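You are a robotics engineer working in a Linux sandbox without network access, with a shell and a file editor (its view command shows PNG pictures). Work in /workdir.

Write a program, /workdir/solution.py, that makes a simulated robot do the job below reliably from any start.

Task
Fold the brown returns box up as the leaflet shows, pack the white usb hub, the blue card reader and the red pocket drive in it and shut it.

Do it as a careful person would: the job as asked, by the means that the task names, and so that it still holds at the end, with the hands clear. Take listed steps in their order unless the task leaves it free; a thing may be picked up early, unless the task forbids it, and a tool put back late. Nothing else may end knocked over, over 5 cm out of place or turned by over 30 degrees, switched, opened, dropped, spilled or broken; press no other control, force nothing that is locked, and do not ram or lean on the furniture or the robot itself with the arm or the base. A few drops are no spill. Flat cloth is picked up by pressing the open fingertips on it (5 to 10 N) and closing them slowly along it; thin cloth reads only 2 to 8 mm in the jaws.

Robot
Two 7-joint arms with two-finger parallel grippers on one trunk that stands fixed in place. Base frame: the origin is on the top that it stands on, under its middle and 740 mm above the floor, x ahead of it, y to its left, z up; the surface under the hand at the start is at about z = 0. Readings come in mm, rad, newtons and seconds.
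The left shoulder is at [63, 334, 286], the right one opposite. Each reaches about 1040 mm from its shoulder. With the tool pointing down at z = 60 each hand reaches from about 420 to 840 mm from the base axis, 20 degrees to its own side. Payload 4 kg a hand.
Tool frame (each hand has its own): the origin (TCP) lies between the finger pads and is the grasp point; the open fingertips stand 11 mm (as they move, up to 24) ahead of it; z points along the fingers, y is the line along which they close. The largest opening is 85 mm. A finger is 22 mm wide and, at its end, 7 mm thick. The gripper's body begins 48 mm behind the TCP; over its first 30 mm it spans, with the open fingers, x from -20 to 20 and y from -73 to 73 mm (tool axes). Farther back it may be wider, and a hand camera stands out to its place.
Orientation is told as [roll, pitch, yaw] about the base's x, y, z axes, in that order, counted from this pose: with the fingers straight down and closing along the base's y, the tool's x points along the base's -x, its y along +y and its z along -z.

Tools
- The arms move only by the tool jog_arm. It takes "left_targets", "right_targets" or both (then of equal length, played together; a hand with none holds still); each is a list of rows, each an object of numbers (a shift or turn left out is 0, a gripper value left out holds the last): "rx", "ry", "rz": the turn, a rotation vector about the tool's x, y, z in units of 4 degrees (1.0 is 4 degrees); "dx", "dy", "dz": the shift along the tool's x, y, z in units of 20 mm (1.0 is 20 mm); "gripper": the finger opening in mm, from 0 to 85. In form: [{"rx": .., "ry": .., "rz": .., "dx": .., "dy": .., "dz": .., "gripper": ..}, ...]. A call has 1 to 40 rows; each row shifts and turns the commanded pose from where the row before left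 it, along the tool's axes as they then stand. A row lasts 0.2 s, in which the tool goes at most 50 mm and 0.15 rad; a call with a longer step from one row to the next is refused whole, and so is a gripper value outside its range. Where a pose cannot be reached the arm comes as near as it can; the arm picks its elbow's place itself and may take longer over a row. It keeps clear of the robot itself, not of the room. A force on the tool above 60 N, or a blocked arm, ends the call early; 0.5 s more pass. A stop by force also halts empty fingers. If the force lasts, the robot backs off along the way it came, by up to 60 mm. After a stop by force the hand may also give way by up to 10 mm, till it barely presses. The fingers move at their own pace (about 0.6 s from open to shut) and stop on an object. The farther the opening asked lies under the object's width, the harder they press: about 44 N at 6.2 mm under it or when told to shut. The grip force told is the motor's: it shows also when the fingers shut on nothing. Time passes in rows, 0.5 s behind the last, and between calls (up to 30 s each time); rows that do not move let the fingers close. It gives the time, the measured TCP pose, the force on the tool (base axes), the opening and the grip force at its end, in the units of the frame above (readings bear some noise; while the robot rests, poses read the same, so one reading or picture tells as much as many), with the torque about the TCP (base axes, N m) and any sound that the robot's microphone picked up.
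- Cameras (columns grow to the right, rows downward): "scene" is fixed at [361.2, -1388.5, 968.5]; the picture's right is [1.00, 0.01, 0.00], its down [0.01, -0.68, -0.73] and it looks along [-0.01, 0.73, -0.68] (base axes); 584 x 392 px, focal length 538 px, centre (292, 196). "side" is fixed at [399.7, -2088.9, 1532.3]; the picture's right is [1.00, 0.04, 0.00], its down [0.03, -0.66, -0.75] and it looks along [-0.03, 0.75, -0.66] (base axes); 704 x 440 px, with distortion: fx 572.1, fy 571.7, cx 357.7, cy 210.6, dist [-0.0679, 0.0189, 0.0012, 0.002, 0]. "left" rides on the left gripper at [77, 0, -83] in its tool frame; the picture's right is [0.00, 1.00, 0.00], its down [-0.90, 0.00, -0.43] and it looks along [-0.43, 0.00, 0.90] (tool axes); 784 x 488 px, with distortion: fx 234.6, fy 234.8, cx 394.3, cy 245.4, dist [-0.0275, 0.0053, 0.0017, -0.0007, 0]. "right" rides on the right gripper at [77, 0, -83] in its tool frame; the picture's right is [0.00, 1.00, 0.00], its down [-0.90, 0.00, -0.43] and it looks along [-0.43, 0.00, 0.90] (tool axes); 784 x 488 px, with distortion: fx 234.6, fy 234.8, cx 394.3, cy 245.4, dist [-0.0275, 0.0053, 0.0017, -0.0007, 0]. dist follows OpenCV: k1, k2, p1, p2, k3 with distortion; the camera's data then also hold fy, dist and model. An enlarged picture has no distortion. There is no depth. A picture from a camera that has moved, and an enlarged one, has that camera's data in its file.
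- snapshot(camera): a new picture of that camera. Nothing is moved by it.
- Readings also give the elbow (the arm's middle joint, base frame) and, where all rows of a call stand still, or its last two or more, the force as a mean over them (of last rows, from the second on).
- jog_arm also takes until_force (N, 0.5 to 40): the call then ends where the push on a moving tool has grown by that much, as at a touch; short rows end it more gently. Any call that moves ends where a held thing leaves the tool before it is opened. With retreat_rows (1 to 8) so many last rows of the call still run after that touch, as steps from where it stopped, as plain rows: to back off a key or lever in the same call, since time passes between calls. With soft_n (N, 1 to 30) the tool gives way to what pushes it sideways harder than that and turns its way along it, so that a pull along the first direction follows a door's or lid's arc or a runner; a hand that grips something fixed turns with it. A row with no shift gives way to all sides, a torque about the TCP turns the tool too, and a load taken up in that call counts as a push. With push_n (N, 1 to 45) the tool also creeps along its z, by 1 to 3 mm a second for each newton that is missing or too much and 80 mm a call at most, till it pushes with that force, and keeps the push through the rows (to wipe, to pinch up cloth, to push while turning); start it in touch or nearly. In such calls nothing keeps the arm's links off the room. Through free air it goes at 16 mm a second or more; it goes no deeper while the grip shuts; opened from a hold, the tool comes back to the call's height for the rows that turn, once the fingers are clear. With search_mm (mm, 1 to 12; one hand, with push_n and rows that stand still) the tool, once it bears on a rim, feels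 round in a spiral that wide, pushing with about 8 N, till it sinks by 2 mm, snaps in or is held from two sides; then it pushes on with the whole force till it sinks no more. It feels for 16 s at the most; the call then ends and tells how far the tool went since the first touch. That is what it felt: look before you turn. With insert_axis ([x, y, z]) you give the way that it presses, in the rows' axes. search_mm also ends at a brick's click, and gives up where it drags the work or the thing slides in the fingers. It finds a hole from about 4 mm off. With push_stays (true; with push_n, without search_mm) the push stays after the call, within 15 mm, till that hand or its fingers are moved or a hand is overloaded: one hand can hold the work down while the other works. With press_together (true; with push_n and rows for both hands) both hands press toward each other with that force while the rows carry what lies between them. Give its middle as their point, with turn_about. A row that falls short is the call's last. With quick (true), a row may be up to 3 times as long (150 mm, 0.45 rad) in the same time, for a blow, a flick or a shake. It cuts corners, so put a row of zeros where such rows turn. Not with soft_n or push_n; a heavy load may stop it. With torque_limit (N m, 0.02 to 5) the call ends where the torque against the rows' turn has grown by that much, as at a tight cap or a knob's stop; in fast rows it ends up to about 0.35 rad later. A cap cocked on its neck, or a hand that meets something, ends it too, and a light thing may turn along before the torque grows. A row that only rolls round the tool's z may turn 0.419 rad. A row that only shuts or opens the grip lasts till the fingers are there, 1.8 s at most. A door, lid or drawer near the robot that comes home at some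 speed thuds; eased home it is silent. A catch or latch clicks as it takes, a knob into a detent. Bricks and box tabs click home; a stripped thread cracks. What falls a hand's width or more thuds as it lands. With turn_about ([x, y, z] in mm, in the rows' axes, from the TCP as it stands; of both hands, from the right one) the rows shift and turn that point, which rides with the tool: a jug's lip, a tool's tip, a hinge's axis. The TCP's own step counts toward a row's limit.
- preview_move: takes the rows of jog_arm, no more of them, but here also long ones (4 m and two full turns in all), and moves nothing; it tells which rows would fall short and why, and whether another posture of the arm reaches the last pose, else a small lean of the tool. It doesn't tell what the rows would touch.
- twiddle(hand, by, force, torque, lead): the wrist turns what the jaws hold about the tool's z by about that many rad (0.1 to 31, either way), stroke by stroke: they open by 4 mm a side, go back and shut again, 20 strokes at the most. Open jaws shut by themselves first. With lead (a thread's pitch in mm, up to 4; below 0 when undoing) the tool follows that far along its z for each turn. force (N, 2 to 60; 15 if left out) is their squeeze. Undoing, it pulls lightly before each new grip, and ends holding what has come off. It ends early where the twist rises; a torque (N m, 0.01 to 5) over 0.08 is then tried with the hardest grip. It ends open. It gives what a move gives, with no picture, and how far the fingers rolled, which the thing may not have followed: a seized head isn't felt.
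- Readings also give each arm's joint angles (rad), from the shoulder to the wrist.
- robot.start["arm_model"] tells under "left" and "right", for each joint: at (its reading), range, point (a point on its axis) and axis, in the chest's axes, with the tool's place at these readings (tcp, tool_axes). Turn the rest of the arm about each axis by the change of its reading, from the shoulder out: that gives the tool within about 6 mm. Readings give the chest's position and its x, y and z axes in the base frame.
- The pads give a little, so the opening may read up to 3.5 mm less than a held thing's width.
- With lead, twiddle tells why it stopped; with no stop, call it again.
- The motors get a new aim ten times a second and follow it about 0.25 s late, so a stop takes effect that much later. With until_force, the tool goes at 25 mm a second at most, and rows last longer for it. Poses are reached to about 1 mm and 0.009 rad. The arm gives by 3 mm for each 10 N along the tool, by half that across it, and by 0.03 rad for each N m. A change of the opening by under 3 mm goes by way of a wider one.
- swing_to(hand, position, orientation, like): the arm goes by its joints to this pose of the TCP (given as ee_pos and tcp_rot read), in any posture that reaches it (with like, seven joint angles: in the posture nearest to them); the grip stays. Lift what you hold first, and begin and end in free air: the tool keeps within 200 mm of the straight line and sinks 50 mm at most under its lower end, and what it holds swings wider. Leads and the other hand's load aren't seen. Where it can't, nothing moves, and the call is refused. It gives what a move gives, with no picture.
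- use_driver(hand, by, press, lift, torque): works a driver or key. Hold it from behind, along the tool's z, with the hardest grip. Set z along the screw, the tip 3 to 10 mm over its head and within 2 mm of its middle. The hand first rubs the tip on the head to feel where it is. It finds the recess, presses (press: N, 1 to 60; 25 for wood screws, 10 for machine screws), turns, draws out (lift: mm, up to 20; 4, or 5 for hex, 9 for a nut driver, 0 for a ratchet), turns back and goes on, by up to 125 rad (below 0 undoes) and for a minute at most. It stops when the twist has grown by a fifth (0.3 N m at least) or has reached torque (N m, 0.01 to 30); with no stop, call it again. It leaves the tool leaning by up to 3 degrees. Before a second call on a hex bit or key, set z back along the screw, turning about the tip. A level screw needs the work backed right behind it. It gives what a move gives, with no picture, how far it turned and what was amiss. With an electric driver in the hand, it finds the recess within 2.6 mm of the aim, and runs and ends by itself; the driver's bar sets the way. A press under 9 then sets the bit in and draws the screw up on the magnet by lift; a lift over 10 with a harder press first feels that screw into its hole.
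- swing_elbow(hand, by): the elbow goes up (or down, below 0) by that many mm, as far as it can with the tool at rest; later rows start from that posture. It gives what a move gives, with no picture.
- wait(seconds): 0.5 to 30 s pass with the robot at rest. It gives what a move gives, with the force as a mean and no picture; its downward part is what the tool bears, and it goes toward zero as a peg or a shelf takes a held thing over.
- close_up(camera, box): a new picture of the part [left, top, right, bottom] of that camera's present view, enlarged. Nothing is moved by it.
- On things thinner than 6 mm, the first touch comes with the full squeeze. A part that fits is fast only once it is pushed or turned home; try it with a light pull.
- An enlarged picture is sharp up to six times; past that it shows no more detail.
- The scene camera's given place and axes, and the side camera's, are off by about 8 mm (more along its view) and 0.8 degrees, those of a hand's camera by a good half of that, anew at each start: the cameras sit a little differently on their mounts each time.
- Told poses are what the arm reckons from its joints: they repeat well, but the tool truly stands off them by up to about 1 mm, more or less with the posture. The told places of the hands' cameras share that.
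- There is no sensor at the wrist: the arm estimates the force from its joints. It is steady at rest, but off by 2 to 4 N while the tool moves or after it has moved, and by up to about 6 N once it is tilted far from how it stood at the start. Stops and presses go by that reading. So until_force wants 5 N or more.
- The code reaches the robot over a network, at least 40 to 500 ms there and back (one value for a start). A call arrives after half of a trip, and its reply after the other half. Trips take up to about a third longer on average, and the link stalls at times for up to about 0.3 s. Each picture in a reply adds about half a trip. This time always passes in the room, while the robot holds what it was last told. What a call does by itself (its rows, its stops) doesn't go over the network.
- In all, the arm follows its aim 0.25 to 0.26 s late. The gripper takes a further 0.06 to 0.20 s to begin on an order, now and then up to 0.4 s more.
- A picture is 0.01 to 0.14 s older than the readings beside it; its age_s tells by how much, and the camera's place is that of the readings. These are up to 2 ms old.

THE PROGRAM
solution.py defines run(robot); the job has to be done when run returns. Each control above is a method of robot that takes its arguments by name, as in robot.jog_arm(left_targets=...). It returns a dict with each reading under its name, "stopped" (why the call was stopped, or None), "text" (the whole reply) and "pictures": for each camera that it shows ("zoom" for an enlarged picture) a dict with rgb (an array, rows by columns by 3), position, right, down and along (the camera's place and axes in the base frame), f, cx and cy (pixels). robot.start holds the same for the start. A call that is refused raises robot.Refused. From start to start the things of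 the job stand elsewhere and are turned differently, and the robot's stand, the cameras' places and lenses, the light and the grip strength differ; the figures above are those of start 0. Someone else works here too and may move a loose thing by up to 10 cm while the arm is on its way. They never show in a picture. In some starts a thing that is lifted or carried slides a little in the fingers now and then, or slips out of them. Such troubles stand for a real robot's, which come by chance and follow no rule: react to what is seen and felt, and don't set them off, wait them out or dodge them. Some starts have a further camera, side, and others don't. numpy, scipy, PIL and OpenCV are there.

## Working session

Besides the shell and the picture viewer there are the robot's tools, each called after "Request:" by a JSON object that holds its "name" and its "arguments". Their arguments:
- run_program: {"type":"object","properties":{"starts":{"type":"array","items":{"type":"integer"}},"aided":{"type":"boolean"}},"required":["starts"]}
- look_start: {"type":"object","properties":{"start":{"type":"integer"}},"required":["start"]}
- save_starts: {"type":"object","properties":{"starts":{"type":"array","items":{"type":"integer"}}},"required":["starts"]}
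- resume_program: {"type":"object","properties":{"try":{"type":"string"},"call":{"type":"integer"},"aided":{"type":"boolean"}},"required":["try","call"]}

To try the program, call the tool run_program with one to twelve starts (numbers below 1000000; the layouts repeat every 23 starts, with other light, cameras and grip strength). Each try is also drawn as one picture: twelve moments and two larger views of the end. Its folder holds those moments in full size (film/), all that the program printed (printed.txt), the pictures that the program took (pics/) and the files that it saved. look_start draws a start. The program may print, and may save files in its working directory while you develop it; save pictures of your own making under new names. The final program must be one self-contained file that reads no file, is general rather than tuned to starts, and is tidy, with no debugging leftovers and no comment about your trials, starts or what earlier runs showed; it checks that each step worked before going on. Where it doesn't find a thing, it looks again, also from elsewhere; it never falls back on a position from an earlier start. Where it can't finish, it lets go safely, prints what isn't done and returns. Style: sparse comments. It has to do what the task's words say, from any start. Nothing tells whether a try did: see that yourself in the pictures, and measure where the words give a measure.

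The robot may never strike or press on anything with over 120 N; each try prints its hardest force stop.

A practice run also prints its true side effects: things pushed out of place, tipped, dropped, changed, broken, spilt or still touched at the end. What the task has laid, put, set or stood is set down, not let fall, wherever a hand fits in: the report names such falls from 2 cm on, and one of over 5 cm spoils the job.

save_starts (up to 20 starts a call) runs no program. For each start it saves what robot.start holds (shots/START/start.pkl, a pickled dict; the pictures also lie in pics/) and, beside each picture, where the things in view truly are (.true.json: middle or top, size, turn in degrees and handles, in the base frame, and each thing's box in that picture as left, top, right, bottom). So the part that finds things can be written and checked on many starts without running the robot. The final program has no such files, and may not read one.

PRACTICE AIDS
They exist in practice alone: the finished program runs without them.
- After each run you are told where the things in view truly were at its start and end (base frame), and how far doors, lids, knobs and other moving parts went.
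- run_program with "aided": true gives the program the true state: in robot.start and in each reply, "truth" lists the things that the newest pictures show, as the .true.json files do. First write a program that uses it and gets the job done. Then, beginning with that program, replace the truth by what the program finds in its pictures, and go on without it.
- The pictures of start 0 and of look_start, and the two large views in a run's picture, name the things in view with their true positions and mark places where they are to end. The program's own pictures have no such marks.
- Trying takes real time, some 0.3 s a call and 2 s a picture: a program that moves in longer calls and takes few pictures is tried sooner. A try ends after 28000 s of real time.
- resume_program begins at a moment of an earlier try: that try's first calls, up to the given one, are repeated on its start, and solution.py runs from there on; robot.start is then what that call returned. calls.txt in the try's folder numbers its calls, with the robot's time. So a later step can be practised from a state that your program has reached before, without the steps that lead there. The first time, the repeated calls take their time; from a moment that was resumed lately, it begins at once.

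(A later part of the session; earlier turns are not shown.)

```bash
cd /workdir && ls && wc -l src/*.py *.py && cat src/a_geom.py src/b_arm.py src/c_blank.py
```

```text
__pycache__
bak
dev.py
e1.py
geo.py
kin.py
lay.png
m
mk.sh
mont.py
off.py
ops.py
ortho.py
pics
runs
shots
solution.py
src
start0
t.py
t2.py
truth.py
v
xlib.py
    97 src/a_geom.py
   108 src/b_arm.py
    81 src/c_blank.py
   239 src/d_cell.py
   259 src/e_folds.py
   117 src/f_plan.py
    39 dev.py
     6 e1.py
    21 geo.py
    31 kin.py
    20 mont.py
    16 off.py
   531 ops.py
    32 ortho.py
  1025 solution.py
    14 t.py
    22 t2.py
    12 truth.py
    72 xlib.py
  2742 total
import re
from functools import partial

import cv2
import numpy as np
from scipy.optimize import least_squares
from scipy.spatial.transform import Rotation as Rot

HANDS = ('left', 'right')
EX, EY, EZ = np.eye(3)
TOOL_DOWN = np.diag([-1., 1., -1.])


class Failed(Exception):
    pass


def unit(v):
    v = np.asarray(v, float)
    return v / np.linalg.norm(v, axis=-1, keepdims=True)


def rigid(R, p):
    T = np.eye(4)
    T[:3, :3], T[:3, 3] = R, p
    return T


def shift(x=0., y=0., z=0.):
    return rigid(np.eye(3), (x, y, z))


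def turn(axis, deg, about=(0., 0., 0.)):
    R = cv2.Rodrigues(unit(axis) * np.radians(deg))[0]
    return rigid(R, about - R @ np.asarray(about, float))


def flat(x, y, yaw):
    return shift(x, y) @ turn(EZ, yaw)


def raised(T, height):
    return shift(z=height) @ T


def yaw_of(T):
    return np.degrees(np.arctan2(T[1, 0], T[0, 0]))


def apply(T, P):
    return np.asarray(P, float) @ T[:3, :3].T + T[:3, 3]


def inv(T):
    return rigid(T[:3, :3].T, -T[:3, :3].T @ T[:3, 3])


def tool(p, z, x):
    z = unit(z)
    x = unit(np.asarray(x, float) - z * (z @ np.asarray(x, float)))
    return rigid(np.stack([x, np.cross(z, x), z], 1), p)


def apart(A, B):
    return np.linalg.norm(B[:3, 3] - A[:3, 3]), Rot.from_matrix(A[:3, :3].T @ B[:3, :3]).magnitude()


def between(A, B, n):
    spin = Rot.from_matrix(A[:3, :3].T @ B[:3, :3]).as_rotvec()
    return [rigid(A[:3, :3] @ cv2.Rodrigues(spin * t)[0], A[:3, 3] + (B[:3, 3] - A[:3, 3]) * t)
            for t in np.arange(1, n + 1) / n]


def tip(opening):
    """How far the fingertips stand ahead of the TCP."""
    return np.sqrt(57.5 ** 2 - (37 - (85.4 - opening) / 2) ** 2) - 33.3


def segment_distance(P, a, b):
    a, d = np.asarray(a, float), np.subtract(b, a)
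    t = np.clip((P - a) @ d / (d @ d), 0, 1)
    return np.linalg.norm(P - a - t[..., None] * d, axis=-1)


def block_distance(P, frame, low, high):
    local = apply(inv(frame), P)
    return np.linalg.norm(local - np.clip(local, low, high), axis=-1)


def sphere_gap(A, r, B, s):
    """Least gap between each set of balls A (..., k, 3) and the balls B (n, 3)."""
    far = np.sum(A * A, -1)[..., None] + np.sum(B * B, -1) - 2 * A @ B.T
    return (np.sqrt(np.maximum(far, 0)) - r[:, None] - s).min((-1, -2))


def other(hand):
    return HANDS[hand == 'left']


def hand_spheres(opening):
    """Rows of x, y, z, radius in the tool frame."""
    half, ahead = opening / 2, tip(opening)
    balls = [(0, 0, -70, 30), (0, 0, -110, 43), (0, 0, -150, 45), (0, 0, -195, 47), (0, 0, -240, 47),
             (85, 0, -97, 22), (55, 0, -108, 14), (-45, 0, -105, 30), (56, -24, -168, 26), (56, 24, -168, 26)]
    for s in (-1, 1):
        balls += [(0, s * (half + 4), ahead - 13, 12), (0, s * (half + 12), ahead - 40, 19),
                  (0, s * (34 + .22 * opening), -48, 23)]
    return np.array(balls, float)


def placed_spheres(poses, opening):
    balls = hand_spheres(opening)
    return balls[:, :3] @ poses[..., :3, :3].swapaxes(-1, -2) + poses[..., None, :3, 3], balls[:, 3]


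class Arm:
    LINKS = [(1, 3, t, 50) for t in (0, .17, .34, .5, .67, .84, 1)] + \
            [(3, 5, t, 47) for t in (.2, .4, .6, .8, 1)] + [(0, 1, t, 48) for t in (-1.1, -.6, 0, .5)]

    def __init__(self, model, chest):
        self.at = np.array(model['at'])
        self.low, self.high = np.array(model['range']).T
        self.points = np.array(model['point'] + [model['tcp']]) + chest
        self.axes = unit(model['axis'])
        self.tool_axes = Rot.from_matrix(np.array(model['tool_axes']).T).as_matrix()
        self.skew = np.array([np.cross(np.eye(3), a) for a in self.axes])
        self.skew2 = self.skew @ self.skew
        self.base = self.points[0] * (1, 1, 0)

    def forward(self, q):
        d = (q - self.at)[..., None, None]
        E = np.eye(3) + np.sin(d) * self.skew + (1 - np.cos(d)) * self.skew2
        P, A, R = np.empty((len(q), 8, 3)), np.empty((len(q), 7, 3)), np.eye(3)
        P[:, 0] = self.points[0]
        for i in range(7):
            A[:, i] = R @ self.axes[i]
            R = R @ E[:, i]
            P[:, i + 1] = P[:, i] + R @ (self.points[i + 1] - self.points[i])
        return P, A, R @ self.tool_axes

    def inverse(self, q, T, steps):
        """Least joint motion to the poses T, as the arm's own control does it; the last joint is left free."""
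        q, miss, live = q.copy(), np.zeros(len(q)), np.arange(len(q))
        low, high = np.append(self.low[:6] + .08, -99), np.append(self.high[:6] - .08, 99)
        for _ in range(steps):
            P, A, R = self.forward(q[live])
            e = np.hstack([(T[live, :3, 3] - P[:, 7]) / 300,
                           Rot.from_matrix(T[live, :3, :3] @ R.transpose(0, 2, 1)).as_rotvec()])
            miss[live] = np.linalg.norm(e, axis=1)
            go = miss[live] > 3e-3
            live, P, A, e = live[go], P[go], A[go], e[go]
            if not len(live):
                break
            e /= np.maximum(1, miss[live] / .6)[:, None]
            J = np.concatenate([np.cross(A, P[:, 7:] - P[:, :7]) / 300, A], 2)
            dq = J @ np.linalg.solve(J.transpose(0, 2, 1) @ J + 2e-3 * np.eye(6), e[..., None])
            q[live] = np.clip(q[live] + dq[..., 0], low, high)
        return q, miss

    def seed(self, T, swivel):
        wrist = T[:, :3, 3] - 310 * T[:, :3, 2] - self.base
        sense = self.axes[0, 2]
        q = np.tile([0, .6, 0, 1.4, 0, 1.1, 0], (len(T), 1))
        q[:, 0] = sense * (np.arctan2(wrist[:, 1], wrist[:, 0]) + swivel * .7)
        q[:, 2], q[:, 4] = -sense * swivel, sense * swivel * .5
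        for _ in range(2):
            _, A, R = self.forward(q)
            x, want = R[:, :, 0], T[:, :3, 0]
            q[:, 6] += np.arctan2(np.sum(np.cross(x, want) * A[:, 6], 1), np.sum(x * want, 1))
        return q

    def follow(self, paths, swivel=0., start=None):
        """Joint angles along paths (n, steps, 4, 4), and the room that each leaves to the joints' ends."""
        q = self.seed(paths[:, 0], swivel) if start is None else np.tile(start, (len(paths), 1))
        Q, alive = np.zeros(paths.shape[:2] + (7,)), np.ones(len(paths), bool)
        for i in range(paths.shape[1]):
            if alive.any():
                q[alive], miss = self.inverse(q[alive], paths[alive, i], 8 if i else 25)
                alive[alive] = miss < .01
            Q[:, i] = q
        if start is None:
            Q[..., 6] -= np.round((Q[..., 6].max(1) + Q[..., 6].min(1)) / (4 * np.pi))[:, None] * 2 * np.pi
        room = np.minimum(Q - self.low - (0, 0, 0, .25, 0, 0, 0), self.high - Q).min((1, 2))
        return Q, np.where(alive, room, -9)

    def spheres(self, q, opening):
        """Centres (..., k, 3) and radii (k) of the balls that stand for the hand and the arm."""
        P, _, R = self.forward(q.reshape(-1, 7))
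        balls = hand_spheres(opening)
        hand = P[:, 7:] + balls[:, :3] @ R.transpose(0, 2, 1)
        links = np.stack([P[:, a] + t * (P[:, b] - P[:, a]) for a, b, t, _ in self.LINKS], 1)
        centres = np.concatenate([hand, links], 1)
        return centres.reshape(q.shape[:-1] + (-1, 3)), np.append(balls[:, 3], [l[3] for l in self.LINKS])


MAST = [((0, 0, 0), (0, 0, 50), 52), ((-100, 0, 85), (50, 0, 85), 42), ((0, 0, 100), (-130, 0, 700), 30),
        ((-110, -30, 730), (-110, 30, 730), 65)]


def leaflet_distance(P, frame):
    x, y, z = np.moveaxis(apply(inv(frame), P), -1, 0)
    across = np.stack([y, z], -1)
    side = np.minimum(segment_distance(across, (-97, 0), (60, 265)), segment_distance(across, (97, 0), (60, 265)))
    side = np.where((y < 97) & (z < (y + 97) * 1.69), 0, side)
    return np.hypot(np.maximum(np.abs(x) - 210, 0), side)


BOARD = 3.


def mirrored(points, s):
    return [(s * x, y) for x, y in points]


def symmetric(half):
    return half + mirrored(half[::-1], -1)


def make_panels():
    """name: parent, a point of the crease, the way outward, outline; all in the flat blank."""
    panels = {
        'base': (None, (0, 0), (0, 1), symmetric([(96.5, -81.5), (96.5, 81.5)])),
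        'front': ('base', (0, -81.5), (0, -1), symmetric([(96.5, -81.5), (96.5, -134.5)])),
        'rim': ('front', (0, -134.5), (0, -1), symmetric([(96.5, -134.5), (96.5, -141.2)])),
        'inner': ('rim', (0, -141.2), (0, -1), symmetric([(94, -141.2), (94, -193.4)])),
        'back': ('base', (0, 81.5), (0, 1), symmetric([(96.5, 81.5), (96.5, 134.6)])),
        'lid': ('back', (0, 134.6), (0, 1), symmetric([(92, 134.6), (92, 287.8)])),
        'flap': ('lid', (0, 287.8), (0, 1), symmetric([(87, 287.8), (76, 331.6)]))}
    for s in (-1, 1):
        panels['side', s] = ('base', (s * 96.5, 0), (s, 0),
                             mirrored([(96.5, -78), (150, -78), (150, 78), (96.5, 78)], s))
        panels['wing', s] = ('lid', (s * 92, 227), (s, 0),
                             mirrored([(92, 141), (100, 143), (110, 150), (119, 160), (128, 175), (137, 192), (137, 266),
                                       (92, 283)], s))
        for e in (-1, 1):
            panels['ear', s, e] = (('side', s), (s * 123, e * 78), (0, e),
                                   mirrored([(100, e * 78), (149, e * 78), (146, e * 137), (103, e * 137)], s))
    return panels


PANELS = make_panels()
FLAT = dict.fromkeys(PANELS, 0.)


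def crease_turn(name, deg):
    _, point, out, _ = PANELS[name]
    return turn(np.cross((*out, 0), EZ), deg, (*point, BOARD / 2))


def panel_frame(name, folds):
    """Takes points of the flat blank to where that panel's points are with these folds."""
    if name == 'base':
        return np.eye(4)
    return panel_frame(PANELS[name][0], folds) @ crease_turn(name, folds.get(name, 0.))


def panel_gap(C, r, names, box, folds, fingers=False):
    """Least gap between a hand's balls (..., k, 3) and the panels; the fingers count only if asked for."""
    counted = r > (0 if fingers else 20)
    gap = np.full(C.shape[:-2], 99.)
    for name in names:
        outline = np.array(PANELS[name][3])
        distance = block_distance(C[..., counted, :], box @ panel_frame(name, folds),
                                  np.append(outline.min(0), 0), np.append(outline.max(0), BOARD))
        gap = np.minimum(gap, (distance - r[counted]).min(-1) + (-10 if fingers else 15))
    return gap


def outline_points(folds):
    """Points along the edges of all panels."""
    points = []
    for name, (*_, outline) in PANELS.items():
        for a, b in zip(outline, outline[1:] + outline[:1]):
            edge = np.linspace((*a, 0), (*b, 0), 1 + int(np.hypot(*np.subtract(a, b)) / 45), endpoint=False)
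            points.append(apply(panel_frame(name, folds), edge))
    return np.concatenate(points)


# length, width, height, and the item's place in the box
ITEMS = {'red pocket drive': (85, 50, 16, (-39, -6)), 'blue card reader': (70, 42, 17, (45, -6)),
         'white usb hub': (95, 32, 18, (0, 50))}


def item_distance(P, name, frame):
    length, width, height, _ = ITEMS[name]
    return block_distance(P, frame, (-length / 2, -width / 2, 0), (length / 2, width / 2, height))
```

```bash
cd /workdir && cat src/d_cell.py
```

```text
SAFE = 25


class Cell:
    """The robot, with what is known of the room around it."""

    def __init__(self, robot):
        self.robot = robot
        self.state = dict(robot.start)
        self.arms = {h: Arm(robot.start['arm_model'][h], robot.start['chest position']) for h in HANDS}
        self.aim = {h: self.pose(h) for h in HANDS}
        self.asked = dict.fromkeys(HANDS, 85)
        self.table = self.wall = self.leaflet = self.box = None
        self.folds, self.items = dict(FLAT), {}
        self.clicks = 0

    def note(self, reply):
        self.state.update(reply)
        self.clicks += reply['text'].count('click')
        return reply

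    def pose(self, hand):
        R = Rot.from_euler('xyz', self.state[hand + '_tcp_rot']).as_matrix() @ TOOL_DOWN
        return rigid(R, self.state[hand + '_ee_pos'])

    def joints(self, hand):
        return np.array(self.state[hand + '_joint angles'])

    def force(self, hand):
        return np.array(self.state[hand + '_ft_force'])

    def opening(self, hand):
        return self.state[hand + '_opening']

    def rows(self, hand, way):
        rows = []
        for a, b in zip([self.aim[hand]] + way, way):
            d = inv(a) @ b
            values = [*d[:3, 3] / 20, *np.degrees(Rot.from_matrix(d[:3, :3]).as_rotvec()) / 4]
            rows.append(dict(zip(('dx', 'dy', 'dz', 'rx', 'ry', 'rz'), map(float, values))))
        return rows

    def attempt(self, hand, way, opening=None, pace=(30, .12), holding=False, **options):
        """Takes the hand through the poses; tells why it stopped early, if it did."""
        way, steps, grips = list(way), [], []
        for i, (a, b) in enumerate(zip([self.aim[hand]] + way, way)):
            length, angle = apart(a, b)
            part = between(a, b, max(1, int(np.ceil(max(length / pace[0], angle / pace[1])))))
            steps += part
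            grips += [None if opening is None else float(np.resize(opening, len(way))[i])] * len(part)
        while steps:
            rows = self.rows(hand, steps[:40])
            for row, grip in zip(rows, grips):
                if grip is not None and grip != self.asked[hand] or grip is not None and row is rows[0]:
                    row['gripper'] = self.asked[hand] = grip
            reply = self.note(self.robot.jog_arm(**{hand + '_targets': rows}, **options))
            stopped = reply['stopped'] or ('out of reach' if 'out of reach' in reply['text'] else None)
            self.aim[hand] = self.pose(hand) if stopped or 'push_n' in options else steps[len(rows) - 1]
            if stopped and (holding or 'left the tool' not in stopped):
                return stopped
            if stopped:
                done = max(0, int(re.search(r'row (\d+)', stopped + ' row 2').group(1)) - 1)
                return self.attempt(hand, steps[done:], None if opening is None else grips[done:], pace, **options)
            steps, grips = steps[40:], grips[40:]

    def move(self, hand, way, *args, **options):
        stopped = self.attempt(hand, way, *args, **options)
        if stopped:
            raise Failed('the %s hand was stopped: %s' % (hand, stopped[:80]))

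    def grip(self, hand, opening):
        if opening != self.asked[hand]:
            self.move(hand, [self.aim[hand]], opening)
        return self.opening(hand)

    def wait(self, seconds):
        self.note(self.robot.wait(seconds=float(seconds)))

    def touch(self, hand, T, beyond=6):
        """Comes down onto what lies under the pose; tells how much higher than expected it is."""
        self.move(hand, [raised(T, 25), raised(T, 5)])
        if not self.attempt(hand, [raised(T, -beyond)], pace=(1.5, .1), until_force=5):
            raise Failed('nothing felt under the %s hand' % hand)
        return self.pose(hand)[2, 3] - T[2, 3]

    def press(self, hand, force, stays=True):
        down = self.aim[hand][:3, :3].T @ -EZ
        return self.attempt(hand, [self.aim[hand]] * 8, push_n=force, push_stays=stays, insert_axis=down.tolist())

    def leave(self, hand, height=45):
        T = raised(self.pose(hand), height)
        self.move(hand, [T, T @ shift(z=-55)])

    def swing(self, hand, T, q):
        turned = Rot.from_matrix(T[:3, :3] @ TOOL_DOWN).as_euler('xyz')
        try:
            reply = self.note(self.robot.swing_to(hand=hand, position=T[:3, 3].tolist(), orientation=turned.tolist(),
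                                                  like=q.tolist()))
        except self.robot.Refused:
            P, _, R = self.arms[hand].forward(np.linspace(self.joints(hand), q, 9)[1:-1])
            return self.move(hand, [rigid(r, p) for r, p in zip(R, P[:, 7])] + [T])
        self.aim[hand] = self.pose(hand) if reply['stopped'] else T
        if reply['stopped']:
            raise Failed('the %s arm was stopped on its way' % hand)

    def room_gap(self, hand, C, r):
        """Least gap between an arm's balls and the table, the wall, the leaflet and the robot's own stand."""
        C, r = C[..., :-4, :], r[:-4]
        own = self.arms[hand].base
        gaps = [segment_distance(C, a, b) - r - size for a, b, size in MAST]
        gaps += [segment_distance(C[..., :16, :], own, own + 290 * EZ) - r[:16] - 60, (C[..., 2] - r + 15)[..., r > 20]]
        if self.wall is not None:
            gaps.append(self.wall[1] - C[..., :2] @ self.wall[0] - r)
        if self.leaflet is not None:
            gaps.append(leaflet_distance(C, self.leaflet) - r)
        return np.min([gap.min(-1) for gap in gaps], 0)

    def mutual(self, hand, Q, opening, other_q=None, other_opening=None):
        if other_q is None:
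            other_q, other_opening = self.joints(other(hand)), self.opening(other(hand))
        return sphere_gap(*self.arms[hand].spheres(Q, opening), *self.arms[other(hand)].spheres(other_q, other_opening))

    def free_space(self, hand, Q):
        """Least gap between the arm at the joint angles Q and everything else."""
        C, r = self.arms[hand].spheres(Q, self.opening(hand))
        gaps = [self.room_gap(hand, C, r), self.mutual(hand, Q, self.opening(hand)) - 8, (C[..., :16, 2] - r[:16]).min(-1) - 25]
        if self.box is not None:
            gaps.append(panel_gap(C[..., :16, :], r[:16], PANELS, self.box, self.folds, fingers=True))
        return np.min(gaps, 0)

    def rate(self, hand, ways, opening, panels=(), swivels=(0, -.6, .6)):
        """Joint angles and margin in mm for each way, once for each place of the elbow."""
        paths = np.concatenate([ways] * len(swivels))
        Q, room = self.arms[hand].follow(paths, np.repeat(swivels, len(ways)))
        margin = np.minimum(room * 150, 35)
        good = margin > 0
        if good.any():
            C, r = self.arms[hand].spheres(Q[good], opening)
            gap = np.minimum(self.room_gap(hand, C, r), panel_gap(C[..., :16, :], r[:16], panels, self.box, self.folds))
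            margin[good] = np.minimum(margin[good], gap.min(1))
        return Q, margin - np.repeat(np.abs(swivels), len(ways)) * 3

    def can_swing(self, hand, a, b):
        """Whether the way by the joints from a to b is free, or at least nowhere tighter than at its ends."""
        length = np.abs(b - a)[:6].max() + np.abs(b - a)[6] / 4
        t = np.linspace(0, 1, 4 + int(length / .07))
        Q = a + (b - a) * t[:, None]
        tcp = self.arms[hand].forward(Q)[0][:, 7]
        if tcp[:, 2].min() < min(tcp[0, 2], tcp[-1, 2]) - 35 or segment_distance(tcp, tcp[0], tcp[-1] + 1e-3).max() > 150:
            return False
        gap = self.free_space(hand, Q)
        needed = np.minimum(SAFE, np.minimum(gap[0] + 40 * length * t, gap[-1] + 40 * length * (1 - t)))
        return bool((gap > needed - 3).all())

    def route(self, hand, a, b):
        """Postures between a and b, from two trees that grow toward each other; None if none are found."""
        if self.can_swing(hand, a, b):
            return []
        arm, rng = self.arms[hand], np.random.default_rng(1)
        trees = [[[a]], [[b]]]
        for i in range(900):
            mine, theirs = trees[i % 2], trees[1 - i % 2]
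            branch = mine[rng.integers(len(mine)) * (rng.random() < .7)]
            q = branch[-1] + ((b, a)[i % 2] - branch[-1]) * rng.uniform(0, .7, 7) * rng.integers(2)
            q = q + rng.normal(0, rng.uniform(0, .1 + i / 2500), 7)
            P, _, R = arm.forward(q[None])
            Q, room = arm.follow(rigid(R[0], P[0, 7] + EZ * rng.uniform(0, 200))[None, None], start=q)
            q = Q[0, 0]
            if room[0] < .08 or self.free_space(hand, Q[0])[0] < SAFE + 10 or not self.can_swing(hand, branch[-1], q):
                continue
            mine.append(branch + [q])
            for rest in sorted(theirs, key=lambda r: np.abs(r[-1] - q).max() + len(r) / 3)[:3]:
                if self.can_swing(hand, q, rest[-1]):
                    way = (mine[-1] + rest[::-1])[::-1 if i % 2 else 1]
                    for k in range(len(way) - 2, 0, -1):
                        if self.can_swing(hand, way[k - 1], way[k + 1]):
                            del way[k]
                    return way[1:-1]

    def travel(self, hand, T, q, alone=False):
        """Goes to the pose T in the posture q by a free way, for which the other arm may have to draw back."""
        vias = self.route(hand, self.joints(hand), q)
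        if vias is None and not alone:
            self.make_way(other(hand), np.linspace(self.joints(hand), q, 8), 150)
            vias = self.route(hand, self.joints(hand), q)
        if vias is None:
            raise Failed('no free way for the %s hand' % hand)
        for via in vias:
            P, _, R = self.arms[hand].forward(via[None])
            self.swing(hand, rigid(R[0], P[0, 7]), via)
        self.swing(hand, T, q)

    def make_way(self, hand, postures, wanted=50, points=np.zeros((0, 3))):
        """Takes the hand to a near place that is clear of these postures of the other arm, and of these points."""
        arm, here = self.arms[hand], self.pose(hand)
        D, s = self.arms[other(hand)].spheres(np.array(postures), 85)
        D, s = np.vstack([D.reshape(-1, 3), points]), np.append(np.tile(s, len(postures)), np.zeros(len(points)))
        if sphere_gap(*arm.spheres(self.joints(hand), 85), D, s) > wanted * .6:
            return
        upright = tool(here[:3, 3], -EZ, here[:3, 0] + here[:3, 2] * 1e-3)
        goals = [turn(EZ, angle, arm.base) @ shift(*unit(here[:3, 3] * (1, 1, 0) - arm.base) * out + EZ * z) @ T
                 for angle in range(-90, 91, 15) for out in (-250, -120, 0, 120) for z in (40, 160, 280) for T in (here, upright)]
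        Q, room = arm.follow(np.array([between(here, T, 4) for T in goals]), start=self.joints(hand))
        Q = Q[:, -1]
        gap = np.minimum(sphere_gap(*arm.spheres(Q, 85), D, s), wanted)
        safe = np.minimum(self.free_space(hand, Q), room * 200)
        merit = np.where(safe > 15, gap + np.minimum(safe, 45) - 10 * np.abs(Q - self.joints(hand)).max(1), -1e3)
        best = np.argmax(merit)
        if merit[best] < -100:
            raise Failed('the %s hand cannot make way' % hand)
        self.travel(hand, goals[best], Q[best], alone=True)

    def travel_both(self, goals):
        first = max(HANDS, key=lambda h: self.mutual(h, goals[h][1], self.opening(h)))
        self.make_way(other(first), [goals[first][1]], 30)
        self.travel(first, *goals[first])
        self.travel(other(first), *goals[other(first)], alone=True)

    def choose(self, ways, opening, panels=(), costs=0., hands=HANDS):
        """The best of the ways for one hand: its merit, the hand, the way's number and the joint angles along it."""
        best = None
        for hand in hands:
            Q, margin = self.rate(hand, ways, opening, panels)
            merit = margin - 2 * np.abs(Q[:, 0] - self.joints(hand)).max(1) - np.resize(costs, len(Q))
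            for i in np.nonzero(margin > 3)[0][np.argsort(-merit[margin > 3])][:8]:
                stand = self.arms[other(hand)].base
                C, r = self.arms[hand].spheres(Q[i], opening)
                free = (segment_distance(C, stand, stand + 290 * EZ) - r).min() > 75
                if free and (best is None or merit[i] > best[0]):
                    best = merit[i], hand, i % len(ways), Q[i]
        return best

    def begin(self, hand, T, Q, opening, points=np.zeros((0, 3))):
        """Clears the way Q of the other arm and goes to its first pose T."""
        self.make_way(other(hand), Q, points=points)
        self.grip(hand, opening)
        self.travel(hand, T, Q[0])
```

```bash
cd /workdir && cat src/e_folds.py src/f_plan.py
```

```text
def leaning(tilt, azimuth, spin=0):
    """Tool axes with the body leaning toward the azimuth; with no spin, the camera is on its upper side."""
    return turn(EZ, azimuth) @ turn(EY, tilt) @ rigid(TOOL_DOWN, (0, 0, 0)) @ turn(EZ, spin)


def touching(point, axes, toward, opening=0):
    """Pose in which the part of the fingertips that is farthest in the given direction lies at the point."""
    d = axes[:3, :3].T @ toward
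    corner = np.where(np.abs(d[:2]) > .02, np.sign(d[:2]), 0) * (11, opening / 2 + 7)
    return shift(*point) @ axes @ shift(-corner[0], -corner[1], -tip(opening))


def crease_frame(name, along):
    """On the crease of the flat panel: x outward, z up."""
    _, point, out, _ = PANELS[name]
    place = np.where(out, point, along)
    return shift(*place, BOARD / 2) @ turn(EZ, np.degrees(np.arctan2(out[1], out[0])))


def presses(points):
    """Ways for shut fingers onto these points of the flat blank, and what speaks against each."""
    choices = [(0, 0, s) for s in range(0, 360, 90)] + [(t, a, 0) for t in (15, 30, 45) for a in range(0, 360, 30)] + \
              [(30, a, 180) for a in range(0, 360, 30)]
    poses = [touching((*point, BOARD), leaning(*choice), -EZ) for choice in choices for point in points]
    return [[raised(T, 45) @ shift(z=-55), T] for T in poses], [c[0] / 3 + i for c in choices for i in range(len(points))]


def wall_grips(alongs, leans):
    """Ways onto the double front wall, and what speaks against each."""
    poses = [shift(along, -78.2, 54) @ turn(EY, lean) @ leaning(0, 0, spin) @ shift(z=8 + .25 * abs(lean))
             for along in alongs for lean in leans for spin in (0, 180)]
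    return [[T @ shift(z=-75), T] for T in poses], [abs(T[0, 3]) / 15 for T in poses]


class Scoop:
    """Poses, in a crease's frame, that raise a flat panel: one finger lifts its edge by friction, the other gets
    under it and pushes it round."""
    OPENING, LIFT = 40, 9.

    def __init__(self, length, spin, first, lean=15, outside=10):
        self.length, self.spin, self.first, self.lean, self.outside = length, spin, first, lean, outside
        self.half = self.OPENING / 2 + 3.5
        self.lifted = np.degrees(self.LIFT / length)
        self.roll = np.degrees((self.LIFT - 1.5) / (2 * self.half))

    def pose(self, angle, radius, finger, depth, yaw=0., roll=0., lean=0.):
        point = apply(turn(-EY, angle), (radius, 0, -BOARD / 2)) + EY * finger * self.first * self.half
        return shift(*point) @ turn(EY, lean) @ turn(EX, roll * self.first) @ turn(EZ, yaw * self.first) @ \
            shift(11, -finger * self.first * self.half, tip(self.OPENING) - depth) @ leaning(0, 0, self.spin)

    def at_edge(self, inset):
        return self.pose(0, self.length - inset, 1, 0, 5)

    def lift(self, inset):
        radius = self.length - inset
        way = [self.pose(self.lifted * t, radius, 1, 0, 5, self.roll * max(0, t * 1.2 - .2)) for t in (.17, .6, 1)]
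        return way + [self.pose(self.lifted, radius, 1, 0, 0, self.roll),
                      self.pose(self.lifted, radius, -1, self.LIFT - 1.5, -4, self.roll)]

    def push(self, angle, inset=0.):
        t = np.clip((angle - self.lifted) / 25, 0, 1)
        depth = np.interp(angle, (45, 70), (self.LIFT - 1.5, 13))
        if angle + self.lean >= 90:
            return self.pose(angle, self.length - depth, -1, 0, lean=self.lean)
        radius = self.length - inset * np.interp(angle, (25, 55), (1, 0))
        return self.pose(angle, radius, -1, depth, -4 * (1 - t), self.roll * (1 - t), self.lean * t)

    def angle(self, T):
        """How far the panel is round while the hand pushes it in this pose."""
        x, _, z = min((apply(T, (c, 0, tip(self.OPENING))) for c in (-11, 11)), key=lambda p: p[0])
        return np.degrees(np.arctan2(z, x) + BOARD / 2 / np.hypot(x, z))

    def outline(self, last):
        way = [self.at_edge(-self.outside), self.lift(0)[-1]] + [self.push(a) for a in (40, (40 + last) / 2, last)]
        return [raised(way[0], 110)] + way + [raised(way[-1], 90)]


class Fold:
    """A step that one hand does while the other holds the box; its poses are in the box's frame."""
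    opening, hold_opening, force, costs, panels = Scoop.OPENING, 0, 30, 0., ()

    def prepare(self, folds, variants, holds):
        """Keeps the holds that leave room for the panels and for the working hand."""
        self.folds, self.variants = dict(folds), variants
        self.ways = np.array([self.outline(v) for v in variants])
        self.costs = np.resize(self.costs, len(variants))
        holds, costs = map(np.array, holds)
        (A, r), (B, s) = placed_spheres(self.ways, self.opening), placed_spheres(holds, self.hold_opening)
        pairs = np.array([np.minimum(sphere_gap(B[:, -1], s, a.reshape(-1, 3), np.resize(r, a.size // 3)),
                                     sphere_gap(B[:, 0], s, a[[0, -1]].reshape(-1, 3), np.tile(r, 2))) for a in A])
        pairs = np.minimum(pairs - 8, panel_gap(B, s, PANELS, np.eye(4), folds).min(1))
        keep = pairs.max(0) > 3
        self.holds, self.hold_costs, self.pairs = holds[keep], costs[keep], pairs[:, keep]

    def done(self, folds):
        return folds[self.name] >= self.least


class EdgeFold(Fold):
    """Bends a panel well past its angle, since the crease springs back."""

    def __init__(self, name, folds):
        self.name = name
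        kind, s = (name, 0) if name == 'flap' else name
        self.length, alongs, self.last, self.most, self.pause, self.least, rest, points = {
            'side': (53.5, (20, -10), 144, 150, 10, 83, 88, [(-s * 30, y) for y in (30, 60, -30)]),
            'wing': (45, (229,), 153, 168, 10, 89, 92, [(-s * 40, 220), (-s * 60, 220), (-s * 30, 160), (-s * 30, 265)]),
            'flap': (43.8, (0, 30, -30), 120, 135, 2, 58, 68, [(0, 200), (0, 170), (40, 190), (-40, 190)])}[kind]
        self.result = {name: rest, **{('ear', s, e): -20 for e in (-1, 1) if kind == 'side'}}
        self.prepare(folds, [(crease_frame(name, along), Scoop(self.length, spin, first))
                             for along in alongs for spin in (0, 180) for first in (1, -1)], presses(points))

    def outline(self, variant):
        frame, scoop = variant
        return [frame @ T for T in scoop.outline(self.last)]


class EarFold(Fold):
    opening, force, costs, last, least = 45, 18, (0, 4, 4), 145, 70

    def __init__(self, name, folds):
        self.name, self.result = name, {name: 85}
        _, s, e = name
        self.prepare(folds, [(spin, slant) for spin in (1, -1) for slant in (0, 15, -15)],
                     presses([(-s * 40, -e * 30), (0, 108), (0, 170), (0, 240), (0, -108), (0, -165)]))

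    def way(self, variant, folds, angles):
        (spin, slant), (_, s, e) = variant, self.name
        grip = turn(EZ, slant, (s * 131, e * 122, 0)) @ tool((s * (131 + tip(3)), e * 122, BOARD / 2), -s * EX, spin * EY)
        side = min(folds['side', s], 88)
        return [panel_frame(self.name, {('side', s): side, self.name: a}) @ grip for a in angles]

    def outline(self, variant):
        way = self.way(variant, self.folds, (-20, 30, 70, 105, self.last, 90))
        return [way[0] @ shift(z=-80)] + way + [way[-1] @ shift(z=-80)]


class FrontRaise(Fold):
    name, least, result = 'front', 30, {'front': 45, 'rim': 15, 'inner': 5}
    top = shift(0, 3) @ crease_frame('inner', 0)

    def __init__(self, folds):
        self.prepare(folds, [Scoop(55.2, spin, first, 5) for spin in (0, 180) for first in (1, -1)],
                     presses([(0, 20), (0, 0), (0, 35)]))

    def raising(self, scoop, wall):
        P = self.top[:3, 3]
        return shift(*apply(crease_turn('front', wall), P) - P) @ self.top @ scoop.push(wall + 45)

    def outline(self, scoop):
        way = [self.top @ T for T in scoop.outline(45)[:4]] + [self.raising(scoop, a) for a in (45, 85, 20)]
        return way + [raised(way[-1], 70)]


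class FrontRoll(Fold):
    name, opening, force, last, result = 'rim', 0, 24, 155, {'front': 51, 'rim': 56, 'inner': 35}

    def __init__(self, folds):
        self.prepare(folds, [0, 180], presses([(0, 150), (0, 108), (0, 200), (0, 250)]))

    def rolling(self, spin, roll, front=90):
        rim = min(.8 * roll, 90)
        wall = panel_frame('inner', {'front': front, 'rim': rim, 'inner': roll - rim})
        axes = turn(-EX, np.interp(roll, (90, 160), (-5, 12))) @ leaning(0, -90, spin)
        gap = 11 * abs(axes[:3, 0] @ wall[:3, 2])
        P = apply(wall, (0, -141.2 - np.interp(roll, (45, 90, 180), (34, 39, 44)), -gap))
        return shift(*P) @ axes @ shift(z=-tip(self.opening))

    def outline(self, spin):
        way = [shift(0, -45) @ self.rolling(spin, 15, 30), self.rolling(spin, 15, 30)]
        way += [self.rolling(spin, roll) for roll in (45, 90, 135, self.last)]
        return [raised(way[0], 70)] + way + [shift(0, 15, 100) @ way[-1]]

    def done(self, folds):
        return folds['rim'] + folds['inner'] > 70


class FrontPinch(Fold):
    name, opening, force, result = 'inner', 85, 24, {'front': 90, 'rim': 82, 'inner': 98}
    # the outer fingertip's y and z, the opening, the lean
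    RAISE = [(-140, 36, 85, 30), (-115, 36, 85, 30), (-98, 45, 85, 30), (-82, 48, 85, 35)]
    CLOSE = [(-82, 48, width, 35) for width in (74, 63, 52, 40)]
    DOWN = [(-82, 42, 40, 18), (-82, 38, 40, 0), (-82, 29, 35, 0), (-82, 20, 29, 0), (-82, 9, 26, 0)]
    SHUT = [(-85, 13, 28, -7), (-85, 13, 20, -5), (-84, 13, 14, -2), (-83, 13, 0, 0), (-83, 13, 0, 3), (-83, 13, 0, 0)]

    def __init__(self, folds):
        self.prepare(folds, [0, 180], presses([(0, 150), (0, 200), (0, 250)]))

    def astride(self, spin, y, z, opening, lean):
        width = max(opening, 9)
        return shift(0, y, z) @ turn(EX, lean) @ shift(0, width / 2, tip(width)) @ leaning(0, 0, spin)

    def outline(self, spin):
        way = [self.astride(spin, *step) for step in (self.RAISE[0], self.RAISE[-1], self.DOWN[1], self.SHUT[0])]
        return [raised(way[0], 80)] + way + [raised(way[-1], 110)]

    def done(self, folds):
        return folds['front'] > 84 and folds['rim'] + folds['inner'] > 170


class LidRaise(Fold):
    name, hold_opening, result = 'back', 30, {'back': 45, 'lid': 17}

    def __init__(self, folds):
        self.prepare(folds, [(crease_frame('back', along), Scoop(207.8, spin, first, outside=32))
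                             for along in (0, 45, -45) for spin in (0, 180) for first in (1, -1)],
                     wall_grips((0, 45, -45), (0, 25, -25, 45, -45)))

    def pushing(self, variant, lid):
        frame, scoop = variant
        return raised(frame, 53.1) @ Scoop(153.2, scoop.spin, scoop.first).push(90 + lid)

    def outline(self, variant):
        frame, scoop = variant
        way = [frame @ T for T in scoop.outline(90)[:-1]] + [self.pushing(variant, 30)]
        return way + [shift(0, 45, 70) @ frame @ scoop.push(50)]

    def done(self, folds):
        return folds['back'] + folds['lid'] > 50


class LidShut(Fold):
    """One hand pushes the lid down; the other first keeps the box from sliding, then guides the flap in."""
    name, result = 'lid', {'back': 88, 'lid': 93, 'flap': 86}

    def __init__(self, folds):
        stops = [touching((0, -84, 35), turn(EY, roll) @ leaning(tilt, -90, spin), EY)
                 for tilt in (22, 32) for roll in (0, 20, -20) for spin in (0, 180)]
        self.prepare(folds, [(spin, lean) for spin in (0, 180) for lean in (10, 25)],
                     ([[shift(0, -25, 70) @ T, shift(0, 26, 35) @ T, T] for T in stops], np.zeros(len(stops))))

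    def pushing(self, variant, total):
        spin, lean = variant
        lid = np.interp(total, (0, 76, 124, 200), (0, 22, 34, 110))
        frame = panel_frame('lid', {'back': total - lid, 'lid': lid})
        axes = leaning(np.interp(total, (60, 170), (lean + 10, lean - 5)), 90, spin)
        radius = np.interp(total, (90, 125, 135, 157), (128, 110, 110, 70))
        return touching(apply(frame, (0, 134.6 + radius, 0)), axes, frame[:3, 2], self.opening)

    def outline(self, variant):
        way = [self.pushing(variant, total) for total in (45, 90, 124, 150, 180)]
        return [raised(way[0], 70)] + way + [raised(way[-1], 90)]

    def done(self, folds):
        return folds['back'] + folds['lid'] > 177


def leaflet_steps():
    makers = [partial(EdgeFold, ('side', s)) for s in (1, -1)]
    makers += [partial(EarFold, ('ear', s, e)) for e in (-1, 1) for s in (1, -1)]
    makers += [FrontRaise, FrontRoll, FrontPinch]
    makers += [partial(EdgeFold, name) for name in (('wing', 1), ('wing', -1), 'flap')] + [LidRaise, LidShut]
    folds, steps = dict(FLAT), []
    for make in makers:
        steps.append(make(folds))
        folds.update(steps[-1].result)
    return steps


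def bent_paths(a, b, middle, count, spread):
    """Paths on the table from the pose a to the pose b: first the straight one, then bent ones."""
    a, b = (np.append(apply(T, middle)[:2], yaw_of(T)) for T in (a, b))
    rng, t = np.random.default_rng(0), np.linspace(0, 1, 13)[:, None]
    for i in range(count):
        d = b - a
        d[2] = (d[2] + 180) % 360 - 180
        if i % 2 and abs(d[2]) > 100:
            d[2] -= 360 * np.sign(d[2])
        bulge = rng.normal(0, spread * min(1, 3 * i / count), (2, 3)) * (1, 1, .2)
        poses = a + d * t + bulge[0] * np.sin(np.pi * t) + bulge[1] * np.sin(2 * np.pi * t) / 3
        yield np.array([flat(*p) @ shift(*-middle) for p in poses])


def placed(frames, points):
    return points @ frames[..., :3, :3].swapaxes(-1, -2) + frames[..., None, :3, 3]


class Planner(Cell):
    """Finds where the box has to lie for the hands to get at it, and how it gets there."""

    def team(self, fold, box, enough=99):
        """Best choice for a fold: margin, working hand, variant, its joint angles, the hold and its joint angles."""
        top, best = -99, (-99,)
        for hand in HANDS:
            Q, margin = self.rate(hand, box @ fold.ways, fold.opening)
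            some = np.argsort(np.resize(fold.costs, len(Q)) - margin)[:8]
            some = some[margin[some] > 0]
            variant = some % len(fold.ways)
            bound = np.minimum(margin[some, None], fold.pairs[variant])
            price = fold.costs[variant, None] + fold.hold_costs
            order = np.argsort(-(bound - price).max(0, initial=-99), kind='stable')
            for batch in np.array_split(order, 1 + len(order) // 40):
                if best[0] > enough or (bound - price)[:, batch].max(initial=-99) <= top:
                    break
                H, room = self.rate(other(hand), box @ fold.holds[batch], fold.hold_opening)
                holds = np.resize(batch, len(H))
                least = np.minimum(bound[:, holds], room)
                hope = (least - price[:, holds]).max(0)
                for j in np.argsort(-hope)[:30]:
                    if hope[j] <= top or room[j] <= 0 or best[0] > enough:
                        break
                    gaps = [self.mutual(hand, Q[some][:, ends], fold.opening, H[j, k], fold.hold_opening).min(1)
                            for ends, k in ((slice(None), -1), ([0, -1], 0), ([-2], -2))]
                    gap = np.minimum(least[:, j], np.min(gaps, 0) - 8)
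                    merit = gap - price[:, holds[j]] - np.maximum(0, 12 - gap)
                    k = np.argmax(merit)
                    if merit[k] > top and gap[k] > 0:
                        top, best = merit[k], (gap[k], hand, variant[k], Q[some[k]], fold.holds[holds[j]], H[j])
        return best

    def table_gap(self, P):
        frame, half = self.table
        return (half - np.abs(apply(inv(frame), P)[..., :2])).min(-1)

    def stand_gap(self, P):
        gaps = [segment_distance(P, a, b) - size for a, b, size in MAST]
        return np.min(gaps + [np.linalg.norm(P[..., :2] - arm.base[:2], axis=-1) - 60 for arm in self.arms.values()], 0)

    def box_gap(self, boxes, points, overhang=0, slips_under=False):
        """Least gap between the box in these places and what is around it; flat card slips under the robot."""
        P = placed(boxes, points)
        stand = self.stand_gap(P) + 999 * (slips_under & (points[:, 2] < 2))
        return np.min([leaflet_distance(P, self.leaflet), stand, self.wall[1] - P[..., :2] @ self.wall[0],
                       self.table_gap(P) + overhang], (0, -1))

    def places(self, step=40, angle=15):
        frame, half = self.table
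        return np.array([frame @ flat(x, y, yaw) @ shift(0, -60) for x in np.arange(150 - half[0], half[0] - 140, step)
                         for y in np.arange(150 - half[1], half[1] - 140, step) for yaw in range(0, 360, angle)])

    def distance(self, a, b):
        return np.linalg.norm(apply(a, (0, 70, 0)) - apply(b, (0, 70, 0))) + 150 * apart(a, b)[1]

    def place_for(self, steps, start):
        """A place near the start that suits as many of the next steps as can be, and their number."""
        for grid in (40, 15), (23, 9):
            places = self.places(*grid)
            alive = [(35, T) for T in places[self.box_gap(places, outline_points(steps[0].folds)) > 12]]
            for count, fold in enumerate(steps):
                points = outline_points(fold.folds)
                rated = [(min(m, self.team(fold, T, 20)[0]), T) for m, T in alive if self.box_gap(T, points) > 12]
                good = [r for r in rated if r[0] >= (12 if count else min(12, max(r[0] for r in rated)))]
                if not good or good[0][0] < 4:
                    break
                alive = good
            else:
                count = len(steps)
            if count:
                return max(alive, key=lambda r: min(r[0], 22) - self.distance(start, r[1]) / 60)[1], count
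        raise Failed('no place where the hands can fold the %s' % (steps[0].name,))

    def plan(self, steps):
        """The box's place for each step."""
        places = [self.box]
        while len(places) <= len(steps):
            place, count = self.place_for(steps[len(places) - 1:], places[-1])
            places += [place] * count
        return places[1:]

    def box_paths(self, start, goal, folds, slides, count=6):
        """Ways for the box that keep it clear, the shortest first."""
        points = outline_points(folds)
        gaps = partial(self.box_gap, points=points, overhang=90, slips_under=slides)
        need = np.minimum(20, np.minimum(gaps(start) - 3 + 5 * np.arange(13), gaps(goal) - 3 + 5 * np.arange(13)[::-1]))
        found = []
        for path in bent_paths(start, goal, (points.min(0) + points.max(0)) * (.5, .5, 0), 900, 160):
            lack = np.maximum(0, need - gaps(path)).max()
            found.append((lack, sum(map(self.distance, path, path[1:])), path))
            if sum(f[0] == 0 for f in found) >= 2 * count or found[0][0] == 0 and count == 1:
                break
        found.sort(key=lambda f: f[:2])
        if found[0][0] > 15:
            raise Failed('no free way for the box')
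        return [path for lack, _, path in found[:count] if lack <= found[0][0] + 2]
```

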